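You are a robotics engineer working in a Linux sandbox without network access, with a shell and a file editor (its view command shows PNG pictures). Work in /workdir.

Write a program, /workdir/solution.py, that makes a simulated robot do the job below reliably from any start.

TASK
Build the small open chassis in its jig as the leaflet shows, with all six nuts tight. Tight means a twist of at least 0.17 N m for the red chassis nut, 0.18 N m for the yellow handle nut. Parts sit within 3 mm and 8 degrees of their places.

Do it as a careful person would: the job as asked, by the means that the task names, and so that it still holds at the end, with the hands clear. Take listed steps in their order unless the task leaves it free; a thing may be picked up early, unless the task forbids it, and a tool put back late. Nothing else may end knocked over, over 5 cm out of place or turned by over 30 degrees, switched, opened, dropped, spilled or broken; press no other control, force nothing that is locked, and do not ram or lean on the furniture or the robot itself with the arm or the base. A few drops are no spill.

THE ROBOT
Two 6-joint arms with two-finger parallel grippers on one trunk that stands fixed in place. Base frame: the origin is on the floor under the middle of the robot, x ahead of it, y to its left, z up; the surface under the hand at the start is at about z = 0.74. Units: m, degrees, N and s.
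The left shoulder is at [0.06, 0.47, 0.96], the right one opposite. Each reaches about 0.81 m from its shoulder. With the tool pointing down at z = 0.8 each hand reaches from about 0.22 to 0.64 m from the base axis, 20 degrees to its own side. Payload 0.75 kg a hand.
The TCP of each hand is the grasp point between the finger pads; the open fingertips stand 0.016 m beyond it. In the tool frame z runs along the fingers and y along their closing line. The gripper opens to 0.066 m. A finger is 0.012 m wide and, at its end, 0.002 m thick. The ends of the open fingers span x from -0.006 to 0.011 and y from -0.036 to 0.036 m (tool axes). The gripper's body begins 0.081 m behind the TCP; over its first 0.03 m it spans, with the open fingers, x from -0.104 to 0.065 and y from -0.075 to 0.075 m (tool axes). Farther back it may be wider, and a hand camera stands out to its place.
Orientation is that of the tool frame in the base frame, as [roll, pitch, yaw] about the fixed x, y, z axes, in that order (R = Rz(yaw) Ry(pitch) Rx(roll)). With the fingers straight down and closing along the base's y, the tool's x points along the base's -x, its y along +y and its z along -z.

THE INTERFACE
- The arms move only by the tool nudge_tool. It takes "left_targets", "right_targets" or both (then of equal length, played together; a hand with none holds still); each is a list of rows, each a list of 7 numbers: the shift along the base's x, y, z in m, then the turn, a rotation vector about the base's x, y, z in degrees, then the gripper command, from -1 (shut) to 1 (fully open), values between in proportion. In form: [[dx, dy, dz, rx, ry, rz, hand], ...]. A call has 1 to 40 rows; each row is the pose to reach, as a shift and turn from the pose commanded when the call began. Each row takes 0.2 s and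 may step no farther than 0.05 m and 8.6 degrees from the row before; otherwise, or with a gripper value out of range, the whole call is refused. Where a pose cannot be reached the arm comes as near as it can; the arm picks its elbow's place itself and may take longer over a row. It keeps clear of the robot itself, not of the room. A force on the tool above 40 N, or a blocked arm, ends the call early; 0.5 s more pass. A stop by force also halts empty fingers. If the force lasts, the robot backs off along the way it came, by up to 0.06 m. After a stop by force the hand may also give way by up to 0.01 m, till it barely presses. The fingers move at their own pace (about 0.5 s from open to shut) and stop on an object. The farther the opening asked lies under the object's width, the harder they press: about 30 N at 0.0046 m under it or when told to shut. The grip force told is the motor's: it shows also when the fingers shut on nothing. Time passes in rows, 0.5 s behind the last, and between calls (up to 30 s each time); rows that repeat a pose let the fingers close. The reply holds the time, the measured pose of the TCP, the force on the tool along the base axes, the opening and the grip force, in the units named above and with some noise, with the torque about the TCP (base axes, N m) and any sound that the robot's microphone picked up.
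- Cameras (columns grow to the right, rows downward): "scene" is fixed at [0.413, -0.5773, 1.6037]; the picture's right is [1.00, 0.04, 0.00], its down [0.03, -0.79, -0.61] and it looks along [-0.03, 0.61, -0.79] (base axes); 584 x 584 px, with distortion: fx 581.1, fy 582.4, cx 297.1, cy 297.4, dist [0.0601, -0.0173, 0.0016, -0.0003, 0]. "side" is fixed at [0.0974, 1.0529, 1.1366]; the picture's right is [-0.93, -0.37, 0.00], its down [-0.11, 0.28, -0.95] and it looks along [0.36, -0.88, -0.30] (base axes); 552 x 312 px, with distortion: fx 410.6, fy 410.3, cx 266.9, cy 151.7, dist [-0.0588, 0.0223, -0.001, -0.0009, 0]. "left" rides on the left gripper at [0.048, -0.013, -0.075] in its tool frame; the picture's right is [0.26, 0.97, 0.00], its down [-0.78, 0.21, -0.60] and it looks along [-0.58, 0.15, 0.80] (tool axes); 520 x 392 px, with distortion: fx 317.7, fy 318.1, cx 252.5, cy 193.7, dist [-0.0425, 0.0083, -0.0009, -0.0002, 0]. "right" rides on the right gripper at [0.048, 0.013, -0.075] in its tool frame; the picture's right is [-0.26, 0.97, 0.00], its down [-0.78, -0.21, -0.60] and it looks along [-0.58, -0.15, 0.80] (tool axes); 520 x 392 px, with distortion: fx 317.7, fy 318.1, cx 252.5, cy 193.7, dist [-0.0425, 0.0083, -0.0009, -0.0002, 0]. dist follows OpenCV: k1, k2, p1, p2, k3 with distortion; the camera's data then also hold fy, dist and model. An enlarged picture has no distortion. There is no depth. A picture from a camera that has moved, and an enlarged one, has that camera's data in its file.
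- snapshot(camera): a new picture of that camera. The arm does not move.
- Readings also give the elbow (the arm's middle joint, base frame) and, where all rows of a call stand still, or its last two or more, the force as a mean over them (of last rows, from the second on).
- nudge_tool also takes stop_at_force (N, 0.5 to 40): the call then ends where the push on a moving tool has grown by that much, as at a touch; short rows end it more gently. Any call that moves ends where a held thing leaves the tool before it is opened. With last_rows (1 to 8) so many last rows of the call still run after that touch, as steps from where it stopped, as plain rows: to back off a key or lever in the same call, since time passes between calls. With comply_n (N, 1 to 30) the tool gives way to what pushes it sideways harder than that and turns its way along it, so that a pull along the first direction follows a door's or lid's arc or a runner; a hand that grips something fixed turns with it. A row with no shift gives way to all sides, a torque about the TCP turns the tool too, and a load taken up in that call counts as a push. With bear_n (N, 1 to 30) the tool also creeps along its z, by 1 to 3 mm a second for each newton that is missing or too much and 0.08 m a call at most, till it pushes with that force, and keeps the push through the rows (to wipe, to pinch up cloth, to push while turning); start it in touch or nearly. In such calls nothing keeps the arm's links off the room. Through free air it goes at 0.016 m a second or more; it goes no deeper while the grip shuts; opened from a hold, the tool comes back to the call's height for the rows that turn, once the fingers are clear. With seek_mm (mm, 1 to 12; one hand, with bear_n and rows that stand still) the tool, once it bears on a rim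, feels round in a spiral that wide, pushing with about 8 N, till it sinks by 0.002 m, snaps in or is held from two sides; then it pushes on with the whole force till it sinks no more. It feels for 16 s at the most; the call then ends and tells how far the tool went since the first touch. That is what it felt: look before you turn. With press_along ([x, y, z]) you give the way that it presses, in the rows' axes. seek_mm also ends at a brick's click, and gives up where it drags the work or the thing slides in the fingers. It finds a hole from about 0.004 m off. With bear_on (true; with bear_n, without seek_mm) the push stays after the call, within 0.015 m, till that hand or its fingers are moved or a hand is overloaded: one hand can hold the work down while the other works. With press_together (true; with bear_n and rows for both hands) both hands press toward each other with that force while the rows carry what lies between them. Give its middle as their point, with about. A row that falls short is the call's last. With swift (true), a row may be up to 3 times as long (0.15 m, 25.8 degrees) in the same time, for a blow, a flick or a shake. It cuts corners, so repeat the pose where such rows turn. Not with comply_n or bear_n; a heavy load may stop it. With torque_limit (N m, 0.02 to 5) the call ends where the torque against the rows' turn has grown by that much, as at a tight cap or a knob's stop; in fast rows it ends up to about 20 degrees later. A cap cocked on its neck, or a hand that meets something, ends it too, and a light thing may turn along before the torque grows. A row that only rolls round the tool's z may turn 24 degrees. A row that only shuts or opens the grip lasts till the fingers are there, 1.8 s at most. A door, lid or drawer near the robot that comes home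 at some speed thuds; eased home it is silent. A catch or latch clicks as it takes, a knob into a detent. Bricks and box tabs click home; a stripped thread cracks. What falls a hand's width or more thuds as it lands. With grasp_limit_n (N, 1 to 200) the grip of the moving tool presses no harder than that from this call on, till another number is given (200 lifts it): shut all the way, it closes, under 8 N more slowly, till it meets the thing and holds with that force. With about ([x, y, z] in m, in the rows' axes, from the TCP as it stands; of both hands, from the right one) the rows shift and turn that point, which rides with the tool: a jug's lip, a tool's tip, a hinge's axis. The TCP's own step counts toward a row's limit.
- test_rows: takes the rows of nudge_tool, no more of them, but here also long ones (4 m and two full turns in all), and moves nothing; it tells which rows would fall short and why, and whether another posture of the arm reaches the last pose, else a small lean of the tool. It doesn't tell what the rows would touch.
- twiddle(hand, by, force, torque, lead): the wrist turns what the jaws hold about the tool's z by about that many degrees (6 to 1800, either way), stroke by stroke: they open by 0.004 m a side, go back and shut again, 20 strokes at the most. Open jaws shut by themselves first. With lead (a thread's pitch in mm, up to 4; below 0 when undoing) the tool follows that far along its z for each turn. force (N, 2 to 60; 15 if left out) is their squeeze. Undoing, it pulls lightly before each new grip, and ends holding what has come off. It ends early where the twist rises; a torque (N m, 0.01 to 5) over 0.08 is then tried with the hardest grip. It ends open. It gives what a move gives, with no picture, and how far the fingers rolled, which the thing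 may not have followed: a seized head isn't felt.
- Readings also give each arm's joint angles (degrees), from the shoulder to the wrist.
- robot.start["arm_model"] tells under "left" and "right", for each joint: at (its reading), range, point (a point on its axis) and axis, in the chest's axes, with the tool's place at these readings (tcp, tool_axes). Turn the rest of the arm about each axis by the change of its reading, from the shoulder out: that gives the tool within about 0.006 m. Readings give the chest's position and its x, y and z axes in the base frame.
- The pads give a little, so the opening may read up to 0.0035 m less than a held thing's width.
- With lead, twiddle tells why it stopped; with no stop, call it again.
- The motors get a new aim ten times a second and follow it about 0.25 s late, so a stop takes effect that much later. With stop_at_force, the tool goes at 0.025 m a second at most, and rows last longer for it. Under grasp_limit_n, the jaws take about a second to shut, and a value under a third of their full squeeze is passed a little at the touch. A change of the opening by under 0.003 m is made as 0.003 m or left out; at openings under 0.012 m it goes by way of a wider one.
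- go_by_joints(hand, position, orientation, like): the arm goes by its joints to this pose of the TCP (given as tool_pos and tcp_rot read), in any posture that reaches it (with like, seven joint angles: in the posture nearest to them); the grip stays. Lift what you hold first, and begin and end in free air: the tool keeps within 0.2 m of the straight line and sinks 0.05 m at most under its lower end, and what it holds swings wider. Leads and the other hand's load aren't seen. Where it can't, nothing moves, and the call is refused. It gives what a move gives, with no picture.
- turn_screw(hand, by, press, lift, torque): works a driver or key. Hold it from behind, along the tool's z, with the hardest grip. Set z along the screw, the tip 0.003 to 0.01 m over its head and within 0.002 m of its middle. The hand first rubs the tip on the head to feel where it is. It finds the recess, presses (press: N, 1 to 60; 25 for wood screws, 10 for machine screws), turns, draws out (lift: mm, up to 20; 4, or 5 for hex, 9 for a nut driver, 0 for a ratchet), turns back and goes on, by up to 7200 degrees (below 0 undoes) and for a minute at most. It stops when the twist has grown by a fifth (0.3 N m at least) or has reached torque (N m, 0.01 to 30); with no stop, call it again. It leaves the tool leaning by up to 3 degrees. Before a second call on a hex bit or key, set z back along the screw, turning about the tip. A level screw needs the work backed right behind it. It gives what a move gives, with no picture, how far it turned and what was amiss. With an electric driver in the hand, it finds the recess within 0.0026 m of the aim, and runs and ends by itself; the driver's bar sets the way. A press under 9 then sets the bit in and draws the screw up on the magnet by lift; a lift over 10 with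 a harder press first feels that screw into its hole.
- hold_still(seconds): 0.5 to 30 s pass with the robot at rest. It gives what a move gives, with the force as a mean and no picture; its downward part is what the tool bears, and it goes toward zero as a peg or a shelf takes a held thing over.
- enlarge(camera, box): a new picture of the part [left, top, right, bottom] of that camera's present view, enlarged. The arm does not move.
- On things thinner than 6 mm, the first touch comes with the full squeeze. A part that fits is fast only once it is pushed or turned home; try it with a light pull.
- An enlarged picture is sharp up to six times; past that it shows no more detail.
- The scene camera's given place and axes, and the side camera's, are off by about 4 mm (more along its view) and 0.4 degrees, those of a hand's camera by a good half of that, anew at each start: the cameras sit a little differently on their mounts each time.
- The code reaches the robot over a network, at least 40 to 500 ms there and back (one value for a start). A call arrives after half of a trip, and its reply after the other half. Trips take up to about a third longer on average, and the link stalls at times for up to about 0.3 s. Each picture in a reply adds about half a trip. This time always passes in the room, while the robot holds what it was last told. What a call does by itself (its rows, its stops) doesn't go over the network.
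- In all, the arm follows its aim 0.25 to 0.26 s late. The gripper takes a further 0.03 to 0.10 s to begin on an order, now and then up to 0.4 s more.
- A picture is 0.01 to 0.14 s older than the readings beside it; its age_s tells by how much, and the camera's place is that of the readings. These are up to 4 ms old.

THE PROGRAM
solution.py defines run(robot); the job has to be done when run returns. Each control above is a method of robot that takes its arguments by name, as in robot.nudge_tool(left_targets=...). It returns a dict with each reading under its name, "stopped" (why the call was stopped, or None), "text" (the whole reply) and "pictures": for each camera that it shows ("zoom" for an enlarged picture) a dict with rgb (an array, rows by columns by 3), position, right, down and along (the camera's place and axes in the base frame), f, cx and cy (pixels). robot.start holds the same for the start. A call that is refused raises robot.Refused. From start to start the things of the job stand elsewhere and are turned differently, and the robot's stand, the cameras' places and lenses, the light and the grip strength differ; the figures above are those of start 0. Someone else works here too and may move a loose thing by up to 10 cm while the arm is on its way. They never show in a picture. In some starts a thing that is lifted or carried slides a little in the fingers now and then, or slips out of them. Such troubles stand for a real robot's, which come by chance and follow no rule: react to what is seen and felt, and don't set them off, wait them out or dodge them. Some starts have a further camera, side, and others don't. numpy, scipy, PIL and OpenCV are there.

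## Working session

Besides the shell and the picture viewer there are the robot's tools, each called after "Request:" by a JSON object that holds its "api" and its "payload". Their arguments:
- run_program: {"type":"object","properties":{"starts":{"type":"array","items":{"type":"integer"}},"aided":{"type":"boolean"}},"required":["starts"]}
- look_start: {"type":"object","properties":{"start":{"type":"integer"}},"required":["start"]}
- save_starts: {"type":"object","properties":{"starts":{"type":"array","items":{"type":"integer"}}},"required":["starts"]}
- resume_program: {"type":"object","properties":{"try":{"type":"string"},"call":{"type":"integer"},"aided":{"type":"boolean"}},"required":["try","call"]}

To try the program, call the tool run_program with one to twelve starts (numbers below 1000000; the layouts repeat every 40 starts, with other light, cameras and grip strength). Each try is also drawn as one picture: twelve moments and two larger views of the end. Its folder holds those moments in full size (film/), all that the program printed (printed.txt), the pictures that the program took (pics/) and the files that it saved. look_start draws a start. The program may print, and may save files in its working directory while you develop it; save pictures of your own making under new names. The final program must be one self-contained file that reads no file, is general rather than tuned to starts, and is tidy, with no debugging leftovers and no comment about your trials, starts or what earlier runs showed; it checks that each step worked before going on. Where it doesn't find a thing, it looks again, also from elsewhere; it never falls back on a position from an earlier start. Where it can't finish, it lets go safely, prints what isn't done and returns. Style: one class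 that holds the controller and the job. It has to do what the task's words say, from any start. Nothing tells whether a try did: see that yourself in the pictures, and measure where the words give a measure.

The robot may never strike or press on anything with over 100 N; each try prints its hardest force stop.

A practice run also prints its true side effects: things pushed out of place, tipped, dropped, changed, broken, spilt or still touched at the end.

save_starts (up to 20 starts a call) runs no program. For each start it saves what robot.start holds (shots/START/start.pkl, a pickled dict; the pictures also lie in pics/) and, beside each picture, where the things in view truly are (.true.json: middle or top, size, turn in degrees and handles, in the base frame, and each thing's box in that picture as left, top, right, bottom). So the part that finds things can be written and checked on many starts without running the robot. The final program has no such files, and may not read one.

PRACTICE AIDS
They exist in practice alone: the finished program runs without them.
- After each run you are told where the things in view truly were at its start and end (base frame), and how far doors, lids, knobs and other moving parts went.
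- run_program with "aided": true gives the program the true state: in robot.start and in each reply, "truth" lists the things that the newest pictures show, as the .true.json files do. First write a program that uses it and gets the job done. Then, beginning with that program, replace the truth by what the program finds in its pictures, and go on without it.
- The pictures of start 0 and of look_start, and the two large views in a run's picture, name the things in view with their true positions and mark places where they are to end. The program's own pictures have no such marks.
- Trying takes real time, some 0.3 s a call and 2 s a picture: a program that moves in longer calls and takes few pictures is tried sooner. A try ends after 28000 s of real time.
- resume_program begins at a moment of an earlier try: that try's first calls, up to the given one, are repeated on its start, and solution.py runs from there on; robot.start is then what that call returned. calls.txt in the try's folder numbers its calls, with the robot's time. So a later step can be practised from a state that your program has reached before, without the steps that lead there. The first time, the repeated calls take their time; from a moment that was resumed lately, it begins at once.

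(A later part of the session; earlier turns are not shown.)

```bash
cd /workdir && cat src/e_arm.py src/f1_motion.py
```

```text
# ---------------------------------------------------------------- the arms (shoulder at the origin, six joints)

UPPER_ARM, KINK, FOREARM, WRIST = np.hypot(0.3, 0.06), np.arctan2(0.3, 0.06), 0.3, 0.2
TOOL_AXES = rot_y(90 * DEG)
LOWEST = np.array([-170, -95, 16, -150, 12, -168]) * DEG
HIGHEST = np.array([170, 69, 170, 150, 121, 168]) * DEG
FOLDED = np.array([0, -35, 120, 0, 80, 0]) * DEG
FULL_GAP, FINGERTIP = 66 * MM, np.array([3, 0, 16]) * MM


def links(q):
    """Frames of the upper arm, the forearm and the tool; the first two run along their x."""
    upper = rot_z(q[0]) @ rot_y(q[1] - KINK)
    fore = rot_z(q[0]) @ rot_y(q[1] + q[2] - 90 * DEG)
    hand = fore @ rot_x(q[3]) @ rot_y(q[4]) @ rot_x(q[5])
    elbow = upper[:, 0] * UPPER_ARM
    return pose(rotation=upper), pose(elbow, fore), pose(elbow + fore[:, 0] * FOREARM + hand[:, 0] * WRIST, hand @ TOOL_AXES)


def forward(q):
    return links(q)[2]


def joints_for(tool):
    """Joint angles for one tool pose or a stack of them; too far off, the arm is stretched toward it."""
    wrist = tool[..., :3, 3] - WRIST * tool[..., :3, 2]
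    swing, span = np.arctan2(wrist[..., 1], wrist[..., 0]), norm(wrist)
    rise = np.arcsin(wrist[..., 2] / span)
    rise = rise + np.arccos(np.clip((UPPER_ARM ** 2 + span ** 2 - FOREARM ** 2) / (2 * UPPER_ARM * span), -1, 1))
    bend = np.pi - np.arccos(np.clip((UPPER_ARM ** 2 + FOREARM ** 2 - span ** 2) / (2 * UPPER_ARM * FOREARM), -1, 1))
    fore = Rotation.from_euler("ZY", np.stack([swing, bend - rise], -1).reshape(-1, 2)).as_matrix()
    m = np.swapaxes(fore.reshape(tool[..., :3, :3].shape), -1, -2) @ tool[..., :3, :3] @ TOOL_AXES.T
    return np.stack([swing, KINK - rise, bend + 90 * DEG - KINK, np.arctan2(m[..., 1, 0], -m[..., 2, 0]),
                     np.arccos(np.clip(m[..., 0, 0], -1, 1)), np.arctan2(m[..., 0, 1], m[..., 0, 2])], -1)


def leeway(q):
    """How far the joints stay from their limits."""
    return np.minimum(q - LOWEST, HIGHEST - q).min(-1)


def joint_axes(q):
    """A point on each joint's axis, the axes, and the tool's pose."""
    upper, fore, tool = links(q)
    wrist = tool[:3, 3] - WRIST * tool[:3, 2]
    points = np.array([0 * EZ, 0 * EZ, fore[:3, 3], wrist, wrist, wrist])
    pitch = fore[:3, :3] @ rot_x(q[3])[:, 1]
    return points, np.array([EZ, upper[:3, 1], upper[:3, 1], fore[:3, 0], pitch, tool[:3, 2]]), tool


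def jacobian(q):
    points, axes, tool = joint_axes(q)
    return np.hstack([np.cross(axes, tool[:3, 3] - points), axes]).T


def loads(q):
    """The turning load of the arm's own weight on each joint, as weight times lever in rough units."""
    points, axes, tool = joint_axes(q)
    masses = ((points[2], 0.45, 2), (points[3], 1.0, 3), (apply(tool, [-0.02, 0, -0.11]), 1.2, 6))
    return sum(weight * (np.cross(spot - points, -EZ) * axes).sum(1) * (np.arange(6) < count) for spot, weight, count in masses)


SAG = np.array([0, 1.0, 0.75, 5.0, 2.0, 5.0]) * DEG
FRICTION = np.array([0.12, 0.25, 0.28, 0.15, 0.2, 0.23]) * DEG
SLACK = np.array([0.05, 0.03, 0.05, 0.12, 0.08, 0.15]) * DEG
LOAD_FRICTION = np.array([0, 0.5, 0.45, 0.1, 0.5, 0.2])


def trailing(q, way):
    """By how much the soft joints come to rest beside their aim after moving the given way."""
    sag = SAG * loads(q)
    return sag - way * (FRICTION + LOAD_FRICTION * np.abs(sag))


def tool_turn(yaw, lean=0.0):
    """Fingers down and closing square to the yaw, their tips leant toward it."""
    return rot_z(yaw) @ rot_y(-lean) @ np.diag([-1.0, 1.0, -1.0])


@functools.lru_cache(maxsize=None)
def draw_gripper(gap):
    """The gripper in its tool frame, at a gap in mm."""
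    shape = new_shape()
    for k in (-1, 1):
        def section(x0, x1, y0, y1, z):
            return (x0, x1, *sorted((k * (gap / 2 + y0), k * (gap / 2 + y1))), z)
        add_wedge(shape, section(-2, 8, 0.08, 1.7, 16), section(-18.6, 17.1, 4.7, 22.1, -30))
        add_wedge(shape, section(-18.6, 17.1, 4.7, 22.1, -30), section(-30, 26, 6, 26, -52), edges=False)
        add_wedge(shape, section(-30, 26, 6, 26, -52), section(-30, 26, 0, 26, -74), edges=False)
    add_solid(shape, rectangle(-25, 25, -77, 77), -100, -76)
    add_solid(shape, rectangle(-112, -25, -30, 30), -140, -90)
    add_solid(shape, rectangle(-35, 35, -40, 40), -215, -100)
    return finish(shape, 15 * MM)


def draw_camera(side):
    shape = new_shape()
    add_solid(shape, rectangle(25, 65, side * 12 - 15, side * 12 + 15), -100, -69)
    return finish(shape, 15 * MM)


def draw_link(length, radius):
    shape = new_shape()
    add_solid(shape, ring(0, 0, radius, 8), -0.5 * radius, length / MM + 0.5 * radius, pose(rotation=TOOL_AXES))
    return finish(shape, 30 * MM)


CAMERA_SHAPES = dict(left=draw_camera(-1), right=draw_camera(1))
LINK_SHAPES = draw_link(UPPER_ARM, 60), draw_link(FOREARM, 50)


def paced(length, step):
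    """Distances along a way, at most a step apart, that start and end gently."""
    count = max(2, int(np.ceil(1.4 * length / step)))
    speeds = np.minimum(1.0, np.minimum(np.arange(1, count + 1) / 2, (np.arange(count, 0, -1) / 3.5) ** 1.5))
    return np.cumsum(speeds) / speeds.sum() * length


def leg_lengths(postures):
    return np.maximum(norm(np.diff(postures, axis=0) * [0.55, 0.5, 0.4, 0.3, 0.35, 0.33]), 1e-6)


def sweep(postures, step=0.045):
    """Postures along straight legs in joint space."""
    ends = np.r_[0, np.cumsum(leg_lengths(postures))]
    distances = paced(ends[-1], step)
    return list(np.array([np.interp(distances, ends, column) for column in np.array(postures).T]).T)


def hoist(q, height):
    """Postures in which the tool rises; where the arm is too short to go straight up, the shoulder swings it."""
    postures, count = [q], int(height / 0.02) + 1
    for _ in range(count):
        q, tool = postures[-1], forward(postures[-1])
        straight = joints_for(raised(tool, height / count))
        fits = leeway(straight) >= min(leeway(q), 3 * DEG) and np.abs(straight - q).max() < 14 * DEG
        postures.append(straight if fits else q - np.eye(6)[1] * height / count / norm(tool[:2, 3]))
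    return postures


def folded(q, share):
    """A posture with the hand drawn in toward the shoulder."""
    return q + share * (FOLDED - q) * [0, 1, 1, 1, 1, 0]


@functools.lru_cache(maxsize=None)
def grasps_for(name):
    """Tool poses in a part's frame, the width that each spans, and how awkward it is."""
    poses, widths, costs = [], [], []
    for hold in KINDS[name].holds:
        for x, yaw, lean in itertools.product(hold.spots, hold.yaws, np.arange(-40, 56, 5) * DEG):
            turn = tool_turn(yaw, lean)
            poses.append(pose(np.array([x, 0, hold.tip + 5 * MM * abs(np.sin(lean))]) - turn @ FINGERTIP, turn))
            widths.append(hold.width)
            costs.append(hold.cost + (lean / (28 * DEG)) ** 2 * (1 if lean >= 0 else 3) + (x / (45 * MM)) ** 2)
    return Record(poses=np.array(poses), widths=np.array(widths), costs=np.array(costs))


def strain(q):
    """How awkward postures are; infinite for those that cannot be taken."""
    cost = (np.maximum(50 * DEG - q[..., 2], 0) / (20 * DEG)) ** 2 + (np.maximum(6 * DEG - leeway(q), 0) / (4 * DEG)) ** 2
    return np.where(leeway(q) < 0, np.inf, cost + 0.1 * q[..., 5] ** 2)


# ---------------------------------------------------------------- keeping clear

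def obstacles(bodies):
    return Record(points=np.vstack([apply(body.pose, body.shape.cloud) for body in bodies]), solids=world_solids(bodies))


def point_distance(points, solids, limit):
    """About how near the points come to the solids, up to a limit."""
    planes, middles, reaches = solids
    points = points[((points > (middles - reaches[:, None]).min(0) - limit) &
                     (points < (middles + reaches[:, None]).max(0) + limit)).all(1)]
    squares = (points ** 2).sum(1)[:, None] - 2 * points @ middles.T + (middles ** 2).sum(1)
    point, solid = np.nonzero(squares < (reaches + limit) ** 2)
    outside = np.einsum("nkj,nj->nk", planes[solid, :, :3], points[point]) - planes[solid, :, 3]
    return outside.max(1).min(initial=limit)


def clearance(bodies, scene, limit=0.01):
    own = obstacles(bodies)
    return min(point_distance(scene.points, own.solids, limit), point_distance(own.points, scene.solids, limit))


# ---------------------------------------------------------------- the job

TABLE, CRUISE = 0.74, 0.125
OPEN_PLAY, RELEASE_PLAY, LEAST_ROOM, RELAY_COST = 6 * MM, 3 * MM, 1.5 * MM, 3.0
FOUND, MATCHED, ENTERED = 0.55, 0.42, 1.6 * MM
NUT_TIP, NUT_RUN, PITCH, RUNNING_GRIP, TIGHTENING_GRIP = 7 * MM, 8 * MM, 1 * MM, 12, 24
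ERROR_SIZES = np.r_[[0.05] * 6, [8 * MM] * 3, [0.4 * DEG] * 3, [0.5 * DEG] * 3, [3 * DEG] * 3]


class ChassisBuilder:
    """Holds what is known of arms, cameras and parts, and does the leaflet's steps with it.
    A step that does not work out raises RuntimeError; the builder then takes stock and goes on."""

    def __init__(self, robot):
        self.robot = robot
        self.lenses = {name: Record(f=picture["f"], centre=np.array([picture["cx"], picture["cy"]]), rgb=picture["rgb"])
                       for name, picture in robot.start["pictures"].items()}
        self.eyes = {name: Record(pose=camera_pose(picture), doubt=in_space(5 * MM, 0.45 * DEG))
                     for name, picture in robot.start["pictures"].items() if name not in HANDS}
        self.arms = {hand: self.new_arm(hand, robot.start) for hand in HANDS}
        self.jig, self.leaflet, self.parts, self.grasp_costs = None, None, [], {}
        self.prepared, self.upset, self.focus = False, False, None
        self.read(robot.start)

    @staticmethod
    def new_arm(hand, start):
        model = start["arm_model"][hand]
        chest = pose(start["chest position"], np.array(start["chest axes"]).T)
        tool = chest @ pose(model["tcp"], Rotation.from_matrix(np.array(model["tool_axes"]).T).as_matrix())
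        shoulder = pose(apply(chest, model["point"][1]))
        signs = np.array([-1, 1, 1, -1, 1, -1]) if model["axis"][0][2] < 0 else np.ones(6)
        mount = inverse(tool) @ camera_pose(start["pictures"][hand])
        return Record(hand=hand, shoulder=shoulder, base=shoulder, signs=signs, given_mount=mount, mount=mount,
                      errors=np.zeros(len(ERROR_SIZES)), sightings=[], aim=None, sure=False, way=np.ones(6),
                      extra=np.zeros((6, 2)), grip=1.0, held=None, grasp=None, carry=None, parking=None)

    # ------------------------------------------------------------ readings and where the tools truly are

    def call(self, name, **arguments):
        reply = getattr(self.robot, name)(**arguments)
        self.read(reply)
        if reply["stopped"]:
            for arm in self.arms.values():
                arm.sure = False
            raise RuntimeError(reply["stopped"])
        for arm in self.arms.values():
            if arm.held and not self.holds(arm):
                raise RuntimeError(f"the {KINDS[arm.held.kind].title} has left the {arm.hand} hand")
        return reply

    @staticmethod
    def holds(arm):
        return arm.gap > 0.5 * arm.carry.width - 1.5 * MM

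    def read(self, reply):
        for hand, arm in self.arms.items():
            turn = Rotation.from_euler("xyz", reply[hand + "_tcp_rot"], degrees=True).as_matrix()
            told = inverse(arm.shoulder) @ pose(reply[hand + "_tool_pos"], turn)
            q = np.delete(reply[hand + "_joint angles"], 2) * DEG * arm.signs
            weights = np.r_[[DEG / MM] * 3, [1] * 3]
            arm.q = q + np.linalg.lstsq(np.vstack([jacobian(q) * weights[:, None], np.eye(6)]),
                                        np.r_[difference(told, forward(q)) * weights, np.zeros(6)], rcond=None)[0]
            arm.gap, arm.squeeze = reply[hand + "_finger_gap"], reply[hand + "_finger_force"]
            arm.force, arm.torque = np.array(reply[hand + "_force"]), np.array(reply[hand + "_wrist_torque"])
            self.update_tool(arm)

    def update_tool(self, arm):
        arm.tool = self.tool_at(arm, arm.q)
        if arm.held:
            arm.held.pose = arm.tool @ arm.grasp

    @staticmethod
    def bent(errors, q):
        """The true joint angles behind their readings: each is set off, and gives under the arm's weight."""
        return q + errors[:6] + errors[12:] * loads(q)

    def tool_at(self, arm, q):
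        return arm.base @ forward(self.bent(arm.errors, q))

    def joints_to(self, arm, tool):
        """The joint readings at which the tool truly has this pose."""
        true = joints_for(inverse(arm.base) @ tool)
        q = true - arm.errors[:6]
        return q - arm.errors[12:] * loads(q)

    def learn_sighting(self, arm, eye):
        """Refits the arm's errors with one more measured pose of its camera."""
        arm.sightings.append((eye.q, eye.pose, np.linalg.inv(eye.covariance + in_space(0.6 * MM, 0.1 * DEG))))
        for _ in range(3):
            matrix, vector = np.diag(ERROR_SIZES ** -2.0), -arm.errors * ERROR_SIZES ** -2.0
            for q, seen, weight in arm.sightings:
                points, axes, tool = joint_axes(self.bent(arm.errors, q))
                camera = arm.base @ tool @ arm.mount
                points, axes = apply(arm.base, points), axes @ arm.base[:3, :3].T
                turns = np.hstack([np.cross(axes, camera[:3, 3] - points), axes]).T
                tips = np.hstack([np.cross(np.eye(3), camera[:3, 3] - points[0]), np.eye(3)]).T
                slopes = np.hstack([turns, np.eye(6)[:, :3], tips, turns * loads(q)])
                miss = difference(seen, camera)
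                trust = 1 / (1 + miss @ weight @ miss / 30) if len(arm.sightings) > 3 else 1.0
                matrix += trust * slopes.T @ weight @ slopes
                vector += trust * slopes.T @ weight @ miss
            arm.errors = arm.errors + np.linalg.solve(matrix, vector)
            arm.base = moved(arm.shoulder, arm.errors[6:12])
        self.update_tool(arm)

    # ------------------------------------------------------------ moving

    @staticmethod
    def resting_aim(arm):
        return arm.q - trailing(arm.q, 0) - arm.extra.mean(1)

    def take_aim(self, arm):
        """Rows count from the commanded pose, which a move by joints to where the arm stands makes known."""
        aim = self.resting_aim(arm)
        tool = arm.shoulder @ forward(aim)
        self.call("go_by_joints", hand=arm.hand, position=tool[:3, 3].tolist(),
                  orientation=Rotation.from_matrix(tool[:3, :3]).as_euler("xyz", degrees=True).tolist(),
                  like=np.insert(aim * arm.signs / DEG, 2, 0).tolist())
        arm.aim, arm.sure = aim, True

    def aims_for(self, arm, path, still):
        """Motor aims that drag the joints along a path in spite of their sag and friction, and rest the still ones."""
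        aims, aim, reached, way = [], arm.aim, arm.q, arm.way
        for q in path:
            moving = (np.abs(q - reached) > np.where((q - reached) * way > 0, 0.005, 0.02) * DEG) & ~still
            way = np.where(moving, np.sign(q - reached), way)
            reached = np.where(moving, q, reached)
            dragged = q - trailing(q, way) - arm.extra[np.arange(6), (way > 0) * 1]
            aim = np.where(still, self.resting_aim(arm), np.where(moving, dragged, aim))
            aims.append(aim)
        arm.way = way
        return aims

    def follow(self, arm, path, gap=None, slack=1.0, learn=0.0, **options):
        """Plays a path of joint readings, a row each; with a gap, the fingers go there first.
        A joint whose way is within the slack stays at rest, which is more exact than moving it."""
        if not arm.sure:
            self.take_aim(arm)
        still = np.abs(np.array(path) - arm.q).max(0) <= slack * SLACK
        aims, before = [], arm.aim
        if gap is not None:
            aims, arm.grip = [arm.aim], float(np.clip(2 * gap / FULL_GAP - 1, -1, 1))
        for aim in self.aims_for(arm, path, still):
            size = difference(forward(aim), forward(before))
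            rows = max(norm(size[:3]) / 0.044, norm(size[3:]) / (7.8 * DEG), np.abs(aim - before).max() / (15 * DEG))
            count = int(rows / (3 if options.get("swift") else 1)) + 1
            aims += [before + (aim - before) * k / count for k in range(1, count + 1)]
            before = aim
        for first in range(0, len(aims), 40):
            shifts = [difference(forward(aim), forward(arm.aim)) for aim in aims[first:first + 40]]
            rows = [[*shift[:3].tolist(), *(shift[3:] / DEG).tolist(), arm.grip] for shift in shifts]
            arm.aim, arm.sure = aims[first + len(rows) - 1], False
            arm.sure = "out of reach" not in self.call("nudge_tool", **{arm.hand + "_targets": rows}, **options)["text"]
        arm.extra[np.arange(6), (arm.way > 0) * 1] += learn * np.clip(arm.q - path[-1], -DEG, DEG) * ~still

    def line(self, arm, tools, step, start=None):
        """Joint readings along straight legs through tool poses, in steps that ease off at the end."""
        tools = [arm.tool if start is None else start, *tools]
        lengths = [max(norm(d[:3]), 0.3 * norm(d[3:]), 1e-6) for d in map(difference, tools[1:], tools)]
        ends, path = np.r_[0, np.cumsum(lengths)], []
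        for distance in paced(ends[-1], step):
            leg = min(np.searchsorted(ends, distance), len(lengths)) - 1
            path.append(self.joints_to(arm, between(tools[leg], tools[leg + 1], (distance - ends[leg]) / lengths[leg])))
        return path

    def move(self, arm, *tools, step=0.02, **options):
        self.follow(arm, self.line(arm, tools, step), **options)

    def slopes(self, arm, point):
        """How each joint shifts and turns a point that rides with the tool."""
        points, axes, _ = joint_axes(self.bent(arm.errors, arm.q))
        points, axes = apply(arm.base, points), axes @ arm.base[:3, :3].T
        return np.hstack([np.cross(axes, point - points), axes]).T

    def settle(self, arm, frame, goal, lever, tolerance, hover=5 * MM):
        """Steers as few joints as it can till a dip of the shoulder alone would bring a frame of the tool to its goal.
        Every move misses by about half a millimetre, so it tries till one is good. Returns the miss that is left."""
        weights = np.array([1, 1, 1, 0.012 + 0.15 * lever, 0.012 + 0.15 * lever, 0.01 + lever])
        for count in range(30):
            now, worth = arm.tool @ frame, tolerance * (1 + max(count - 10, 0) / 12)
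            slopes, miss = self.slopes(arm, now[:3, 3]) * weights[:, None], difference(goal, now) * weights
            options = []
            for chosen in itertools.product((0, 1), repeat=5):
                change = np.linalg.lstsq(slopes * np.insert(chosen, 1, 1), miss, rcond=None)[0] * np.insert(chosen, 1, 1)
                left = norm(slopes @ change - miss)
                options.append((left ** 2 + np.dot(chosen, [1, 2, 1, 1, 1]) * worth ** 2, left, change))
            _, left, change = min(options, key=lambda option: option[0])
            change[1] += hover / slopes[2, 1]
            change[1] *= abs(change[1] * slopes[2, 1]) > 0.35 * hover
            if not change.any():
                return left
            self.follow(arm, [arm.q + change] * 2, slack=0, learn=0.15)
        return np.inf

    def dip(self, arm, frame, height, **options):
        """Lowers a frame of the tool to a height with the shoulder alone."""
        now = (arm.tool @ frame)[:3, 3]
        change = np.eye(6)[1] * (height - now[2]) / self.slopes(arm, now)[2, 1]
        self.follow(arm, [arm.q + change * share for share in (0.25, 0.5, 0.7, 0.85, 1, 1)], **options)

    def set_gap(self, arm, gap, rows=2, **options):
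        """Moves only the fingers."""
        arm.grip = float(np.clip(2 * gap / FULL_GAP - 1, -1, 1))
        self.call("nudge_tool", **{arm.hand + "_targets": [[0, 0, 0, 0, 0, 0, arm.grip]] * rows}, **options)

    def rise(self, arm, height):
        self.follow(arm, sweep(hoist(arm.q, height), 0.015))
```

```bash
cd /workdir && cat src/f2_seeing.py src/f2b_survey.py
```

```text
    # ------------------------------------------------------------ seeing

    def other(self, arm):
        return self.arms[HANDS[arm.hand == "left"]]

    def arm_bodies(self, arm, q=None, gap=None):
        """The gripper, its camera, the upper arm and the forearm."""
        upper, fore, tool = (arm.base @ frame for frame in links(self.bent(arm.errors, arm.q if q is None else q)))
        shapes = draw_gripper(round((arm.gap if gap is None else gap) / MM)), CAMERA_SHAPES[arm.hand], *LINK_SHAPES
        return [Record(shape=shape, pose=frame, blur=2 * MM) for shape, frame in zip(shapes, (tool, tool, upper, fore))]

    def screens(self):
        """The robot, as far as it can hide things."""
        return [body for arm in self.arms.values() for body in self.arm_bodies(arm)]

    def eye_of(self, camera):
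        if camera in self.eyes:
            return self.eyes[camera]
        arm = self.arms[camera]
        return Record(pose=arm.tool @ arm.mount, q=arm.q, doubt=in_space(1.5 * MM, 0.25 * DEG))

    def window(self, camera, eye, points, margin):
        """The box of a camera's picture that holds the points with a margin round them, or None."""
        lens = self.lenses[camera]
        size = np.array(lens.rgb.shape[1::-1])
        pixels, depth = project(Record(eye=eye, f=lens.f, centre=lens.centre), points)
        room = (margin * lens.f / depth)[:, None]
        low, high = np.maximum((pixels - room).min(0), 0), np.minimum((pixels + room).max(0), size)
        if (high - low).min() < 8:
            return None
        span = np.ceil(size * np.clip(((high - low) / size).max(), 1 / 6, 1))
        corner = np.clip((low + high - span) / 2, 0, size - span).round()
        return [int(v) for v in (*corner, *(corner + span))]

    def look(self, camera, points=None, margin=0.01, eye=None):
        """A new view from a camera, enlarged to the points if there are any."""
        eye = eye or self.eye_of(camera)
        whole = [0, 0, *self.lenses[camera].rgb.shape[1::-1]]
        box = whole if points is None else self.window(camera, eye, np.reshape(points, (-1, 3)), margin) or whole
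        picture = next(iter(self.robot.enlarge(camera=camera, box=box)["pictures"].values()))
        if camera in self.arms:
            arm = self.arms[camera]
            tool = inverse(arm.shoulder) @ camera_pose(picture) @ inverse(arm.given_mount)
            arm.q = arm.q + np.linalg.lstsq(np.vstack([jacobian(arm.q), 0.02 * np.eye(6)]),
                                            np.r_[difference(tool, forward(arm.q)), np.zeros(6)], rcond=None)[0]
            self.update_tool(arm)
            eye.pose, eye.q = arm.tool @ arm.mount, arm.q
        return make_view(picture, eye, self.screens())

    def find_jig(self, camera):
        """Looks for the wooden plate; its pose then is the frame that all else is measured in."""
        xs, ys = np.arange(0.2, 0.8, 0.004), np.arange(-0.45, 0.55, 0.004)
        image, valid = plan_view(self.look(camera), TABLE + JIG_TOP * MM, xs, ys)
        wood = (paint_match(WOOD, image) * valid).astype(np.float32)
        score = cv2.boxFilter(wood, -1, (61, 43)) * 2.4 - cv2.boxFilter(wood, -1, (73, 55)) * 1.6
        i, j = np.unravel_index(score.argmax(), score.shape)
        guess = pose([xs[i], ys[j], TABLE])
        view = self.look(camera, box_corners(new_body("jig", guess)), 0.03)
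        tries = [new_body("jig", guess @ pose(shift, rot_z(yaw * DEG)))
                 for yaw in (0, -8, 8) for shift in level_grid((-0.02, 0, 0.02), (-0.02, 0, 0.02))]
        for jig in tries:
            fit_edges([view], [jig], [(jig, jig.pose, on_table(0.02, 0.2))], start=8 * MM)
        return max(tries, key=lambda jig: jig.match)

    def find_leaflet(self):
        """Fits the leaflet, which leans behind the jig and must not be touched."""
        views = [self.look(camera) for camera in self.eyes]
        tries = [new_body("leaflet", self.jig.pose @ pose(shift)) for shift in level_grid((0.11, 0.13), np.linspace(-0.08, 0.08, 11))]
        for leaflet in tries:
            fit_edges(views, [leaflet], [(leaflet, leaflet.pose, on_table(0.015, 1 * DEG))], start=8 * MM)
        self.leaflet = max(tries, key=lambda leaflet: leaflet.match)

    def calibrate_mount(self, arm):
        """Finds how the hand's camera truly sits, from the fingers' edges."""
        eye = Record(pose=arm.mount)
        view = self.look(arm.hand)
        view.eye, view.screens = eye, []
        fingers = Record(shape=draw_gripper(round(arm.gap / MM, 1)), pose=np.eye(4))
        fit_edges([view], [fingers], [(eye, arm.given_mount, in_space(1.7 * MM, 0.15 * DEG))], start=4 * MM)
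        if fingers.match > 0.3:
            arm.mount = eye.pose

    def viewing_tool(self, arm, spot, distance, yaw, lean):
        """The tool pose whose camera sees a spot from a distance, a little above the middle of its picture."""
        turn = tool_turn(yaw, lean)
        return pose(spot - turn @ apply(arm.mount, unit(np.array([0, -0.2, 1])) * distance), turn)

    def sight_jig(self, arm, doubt):
        """Measures the hand's camera against the jig and learns the arm's errors from it."""
        view = self.look(arm.hand, box_corners(self.jig), doubt + 0.01)
        eye, expected = view.eye, view.eye.pose
        if doubt > 0.01:
            aim_roughly(view, self.jig, doubt)
        fit_edges([view], [self.jig], [(eye, expected, in_space(0.02, 0.1))], start=6 * MM)
        if eye.match > MATCHED:
            self.learn_sighting(arm, eye)

    def viewpoints(self, arm, spot, distances):
        """Postures, high and clear of the furniture, from which the hand's camera sees a spot; steep views first."""
        heading, scene, postures = np.arctan2(*(spot - arm.base[:3, 3])[1::-1]), obstacles(self.furniture()), []
        for lean, yaw, distance in itertools.product(range(-20, 46, 10), (0, -20, 20, -40, 40, -60, 60), distances):
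            q = self.joints_to(arm, self.viewing_tool(arm, spot, distance, heading + yaw * DEG, lean * DEG))
            if leeway(q) > 8 * DEG and self.lowest(arm, q) > 0.15 and clearance(self.moving_bodies(arm, q), scene, 0.06) > 0.05:
                postures.append(q)
        return np.array(postures)

    def calibrate_arm(self, arm):
        """Sights the jig from five postures that are as unlike as can be."""
        postures = self.viewpoints(arm, self.jig.pose[:3, 3], (0.25, 0.3, 0.36))
        apart = -norm(postures - postures.mean(0))
        for count in range(9):
            q = postures[apart.argmax()]
            apart = np.minimum(apart, norm(postures - q)) if count else norm(postures - q)
            if self.route(arm, q):
                self.travel(arm, q)
                self.sight_jig(arm, 0.04 if len(arm.sightings) < 2 else 8 * MM)
            if len(arm.sightings) >= 5:
                return
        raise RuntimeError(f"the {arm.hand} hand's camera does not find the jig")

    def calibrate_eyes(self):
        """Measures the fixed cameras against the jig."""
        for camera, eye in self.eyes.items():
            view = self.look(camera, box_corners(self.jig), 0.03)
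            if camera != "scene":
                aim_roughly(view, self.jig, 0.02)
            self.fit([view], [], 4 * MM)
            eye.doubt = eye.covariance + in_space(0.3 * MM, 0.02 * DEG)

    # ------------------------------------------------------------ finding the parts

    def missing(self, name):
        return len(KINDS[name].places) - sum(part.kind == name for part in self.parts)

    def placed(self, name=None):
        return [part for part in self.standing() if part.place is not None and name in (None, part.kind)]

    def loose(self, name=None):
        return [part for part in self.standing() if part.place is None and name in (None, part.kind)]

    def open_places(self, name):
        return [place for place in KINDS[name].places if not any(part.place is place for part in self.placed(name))]

    def forget(self, part):
        self.parts = [other for other in self.parts if other is not part]

    def over_jig(self, points):
        return (np.abs(apply(inverse(self.jig.pose), points)[..., :2]) < [0.09, 0.125]).all(-1)

    def table_spots(self, step):
        return apply(self.jig.pose, level_grid(np.arange(-0.225, 0.305, step), np.arange(-0.53, 0.53, step)))

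    def masks(self, *left_out):
        """The known things, a little larger than they are, so that they hide their own edges from a search."""
        return [self.leaflet] + [Record(shape=part.shape, pose=part.pose, blur=1.5 * MM) for part in self.standing(*left_out)]

    def candidates(self, view, spots, toppled):
        """Where the view suggests that missing parts are; toppled ones may lie any way up, and on what is built."""
        spots = spots[in_picture(view, project(view, spots)[0], -60)]
        if not len(spots):
            return []
        maps, over = search_maps(view, view.f / np.median(project(view, spots)[1])), self.over_jig(spots)
        tops = [JIG_TOP] + [top for name, top in SHELVES if self.placed(name)]
        levels = [spots[~over]] + [spots[over] + EZ * top * MM for top in tops if toppled]
        solids = world_solids([self.leaflet, *view.screens, *self.standing()])
        found = [part for name, kind in KINDS.items() if self.missing(name) for rest in kind.rests[:None if toppled else 1]
                 for level in levels for part in search(view, maps, name, rest, level, solids, self.missing(name) + 2)]
        for part in found:
            fit_edges([view], [part], [(part, part.pose, on_table(3 * MM, 4 * DEG))], [self.leaflet], 1.2 * MM)
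        return [part for part in found if part.match > 0.4]

    def place_of(self, part):
        """The open place that a part sits in, or None; a nut may still have to be run down."""
        kind = KINDS[part.kind]
        for place in self.open_places(part.kind):
            off = inverse(self.jig.pose @ place) @ part.pose
            if (norm(off[:2, 3]) < 2.5 * MM and -1.5 * MM < off[2, 3] < (NUT_RUN if kind.nut else 1.5 * MM)
                    and tilt_of(off) < 6 * DEG and abs(wrap(yaw_of(off), 2 * np.pi / kind.turns)) < 7.6 * DEG):
                return place
        return None

    def adopt(self, candidates, views, least=FOUND):
        """Takes the candidates that the views agree on for parts, the surest first; they then explain their edges."""
        distinct = []
        for part in sorted(candidates, key=lambda part: -part.match * part.seen / (part.seen + 20)):
            if all(other.kind != part.kind or norm(core_of(other) - core_of(part)) > 8 * MM
                   or norm(other.pose[:3, 2] - part.pose[:3, 2]) > 0.1 for other in distinct):
                part.worth, part.judged = np.inf, None
                distinct.append(part)
        while distinct:
            part = distinct.pop(int(np.argmax([part.worth for part in distinct])))
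            if not self.missing(part.kind) or clearance([part], obstacles([self.leaflet] + self.loose())) < -2 * MM:
                continue
            if part.judged == len(self.parts):
                part.place = self.place_of(part)
                self.parts.append(part)
                continue
            part.worth, part.judged = agreement(views, part, self.masks()), len(self.parts)
            if part.worth > least:
                distinct.append(part)

    def doubt_parts(self, views):
        """Forgets the parts that the views should show plainly but do not."""
        for part in self.standing():
            others, matches = [self.leaflet] + self.standing(part), []
            for view in views:
                shown = len(visible_samples(view, part, world_solids([part, *others, *view.screens])).pick)
                if shown > max(20, 0.6 * len(visible_samples(boundless(view), part, world_solids([part])).pick)):
                    matches.append(agreement([view], part, others, 4 * MM))
            if max(matches, default=1) < MATCHED:
                self.forget(part)

    def in_sight(self, view, spots):
        solids = world_solids([self.leaflet, *view.screens])
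        return np.all([in_picture(view, project(view, points)[0], 10) & ~hidden(points, view.eye.pose[:3, 3], solids)
                       for points in (spots, spots + EZ * 0.05)], axis=0)

    def look_round(self, camera, spot, span=0.16):
        return self.look(camera, spot + span * level_grid((-1, 1), (-1, 1)) + EZ * 0.03, 0.02)

    def overlook(self, spot, spots, wanted):
        """Takes a hand's camera to where it sees most of the wanted spots, and returns its view."""
        arm = min(self.arms.values(), key=lambda arm: (arm.held is not None, norm(arm.base[:3, 3] - spot)))
        self.park(self.other(arm))

        def worth(q):
            lens, eye = self.lenses[arm.hand], Record(pose=self.tool_at(arm, q) @ arm.mount)
            view = Record(eye=eye, f=lens.f, centre=lens.centre, rgb=lens.rgb, screens=self.arm_bodies(arm, q, FULL_GAP))
            return (wanted * np.minimum(0.4 / norm(spots - eye.pose[:3, 3]), 1) ** 4) @ self.in_sight(view, spots)
        postures = sorted(self.viewpoints(arm, spot, (0.3, 0.38)), key=worth, reverse=True)
        q = next((q for q in postures[:8] if self.route(arm, q)), None)
        if q is not None:
            self.travel(arm, q, FULL_GAP)
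        return self.look_round(arm.hand, spot)

    def survey(self, focus=None):
        """Looks from ever new places till every part is found. A focus is where something went wrong."""
        spots, fine = self.table_spots(0.02), self.table_spots(2.5 * MM)
        if focus is None:
            wanted = 1.0 - self.over_jig(spots)
            tiles = [apply(self.jig.pose, [x, side * y, 0]) for side in (-1, 1) for x, y in ((-0.07, 0.14), (-0.09, 0.4), (0.16, 0.38))]
            fresh = [self.look_round("scene", tile) for tile in tiles]
        else:
            focus = np.r_[focus[:2], TABLE]
            wanted = 0.02 + np.exp(-(norm(spots - focus) / 0.12) ** 2)
            fresh = [self.overlook(focus, spots, wanted)] + [self.look_round(camera, focus) for camera in self.eyes]
        wanted[hidden(spots - EZ * MM, self.leaflet.pose[:3, 3] + EZ * 10, world_solids([self.leaflet]))] = 0
        views, found = [], []
        for count in range(12):
            views += fresh
            self.doubt_parts(fresh)
            toppled = focus is not None or count > 5
            for view in fresh:
                wanted[self.in_sight(view, spots)] *= 0.2
                found += self.candidates(view, fine, toppled)
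            self.adopt(found + (self.askew(found, views) if toppled else []), views, FOUND - 0.01 * count)
            if not any(self.missing(name) for name in KINDS):
                return
            spot = spots[(np.exp(-(norm(spots[:, None] - spots) / 0.08) ** 2) @ wanted).argmax()]
            fresh = [self.overlook(spot, spots, wanted), self.look_round("scene", spot)]
            wanted *= 1 - 0.5 * np.exp(-(norm(spots - spot) / 0.1) ** 2)

    def askew(self, found, views):
        """Further candidates: those found and those at the next open places, set free to shift and tilt."""
        guesses = [part for part in found if self.missing(part.kind)]
        guesses += [new_body(name, raised(self.jig.pose @ place, height)) for name in KINDS if self.missing(name)
                    for place in self.open_places(name) for height in np.arange(0, KINDS[name].depth + 5 * MM, 6 * MM)]
        parts = [new_body(guess.kind, guess.pose) for guess in guesses]
        for part in parts:
            fit_edges(views, [part], [(part, part.pose, in_space(5 * MM, 8 * DEG))], self.masks(), 5 * MM)
        return [part for part in parts if part.match > 0.4]
```

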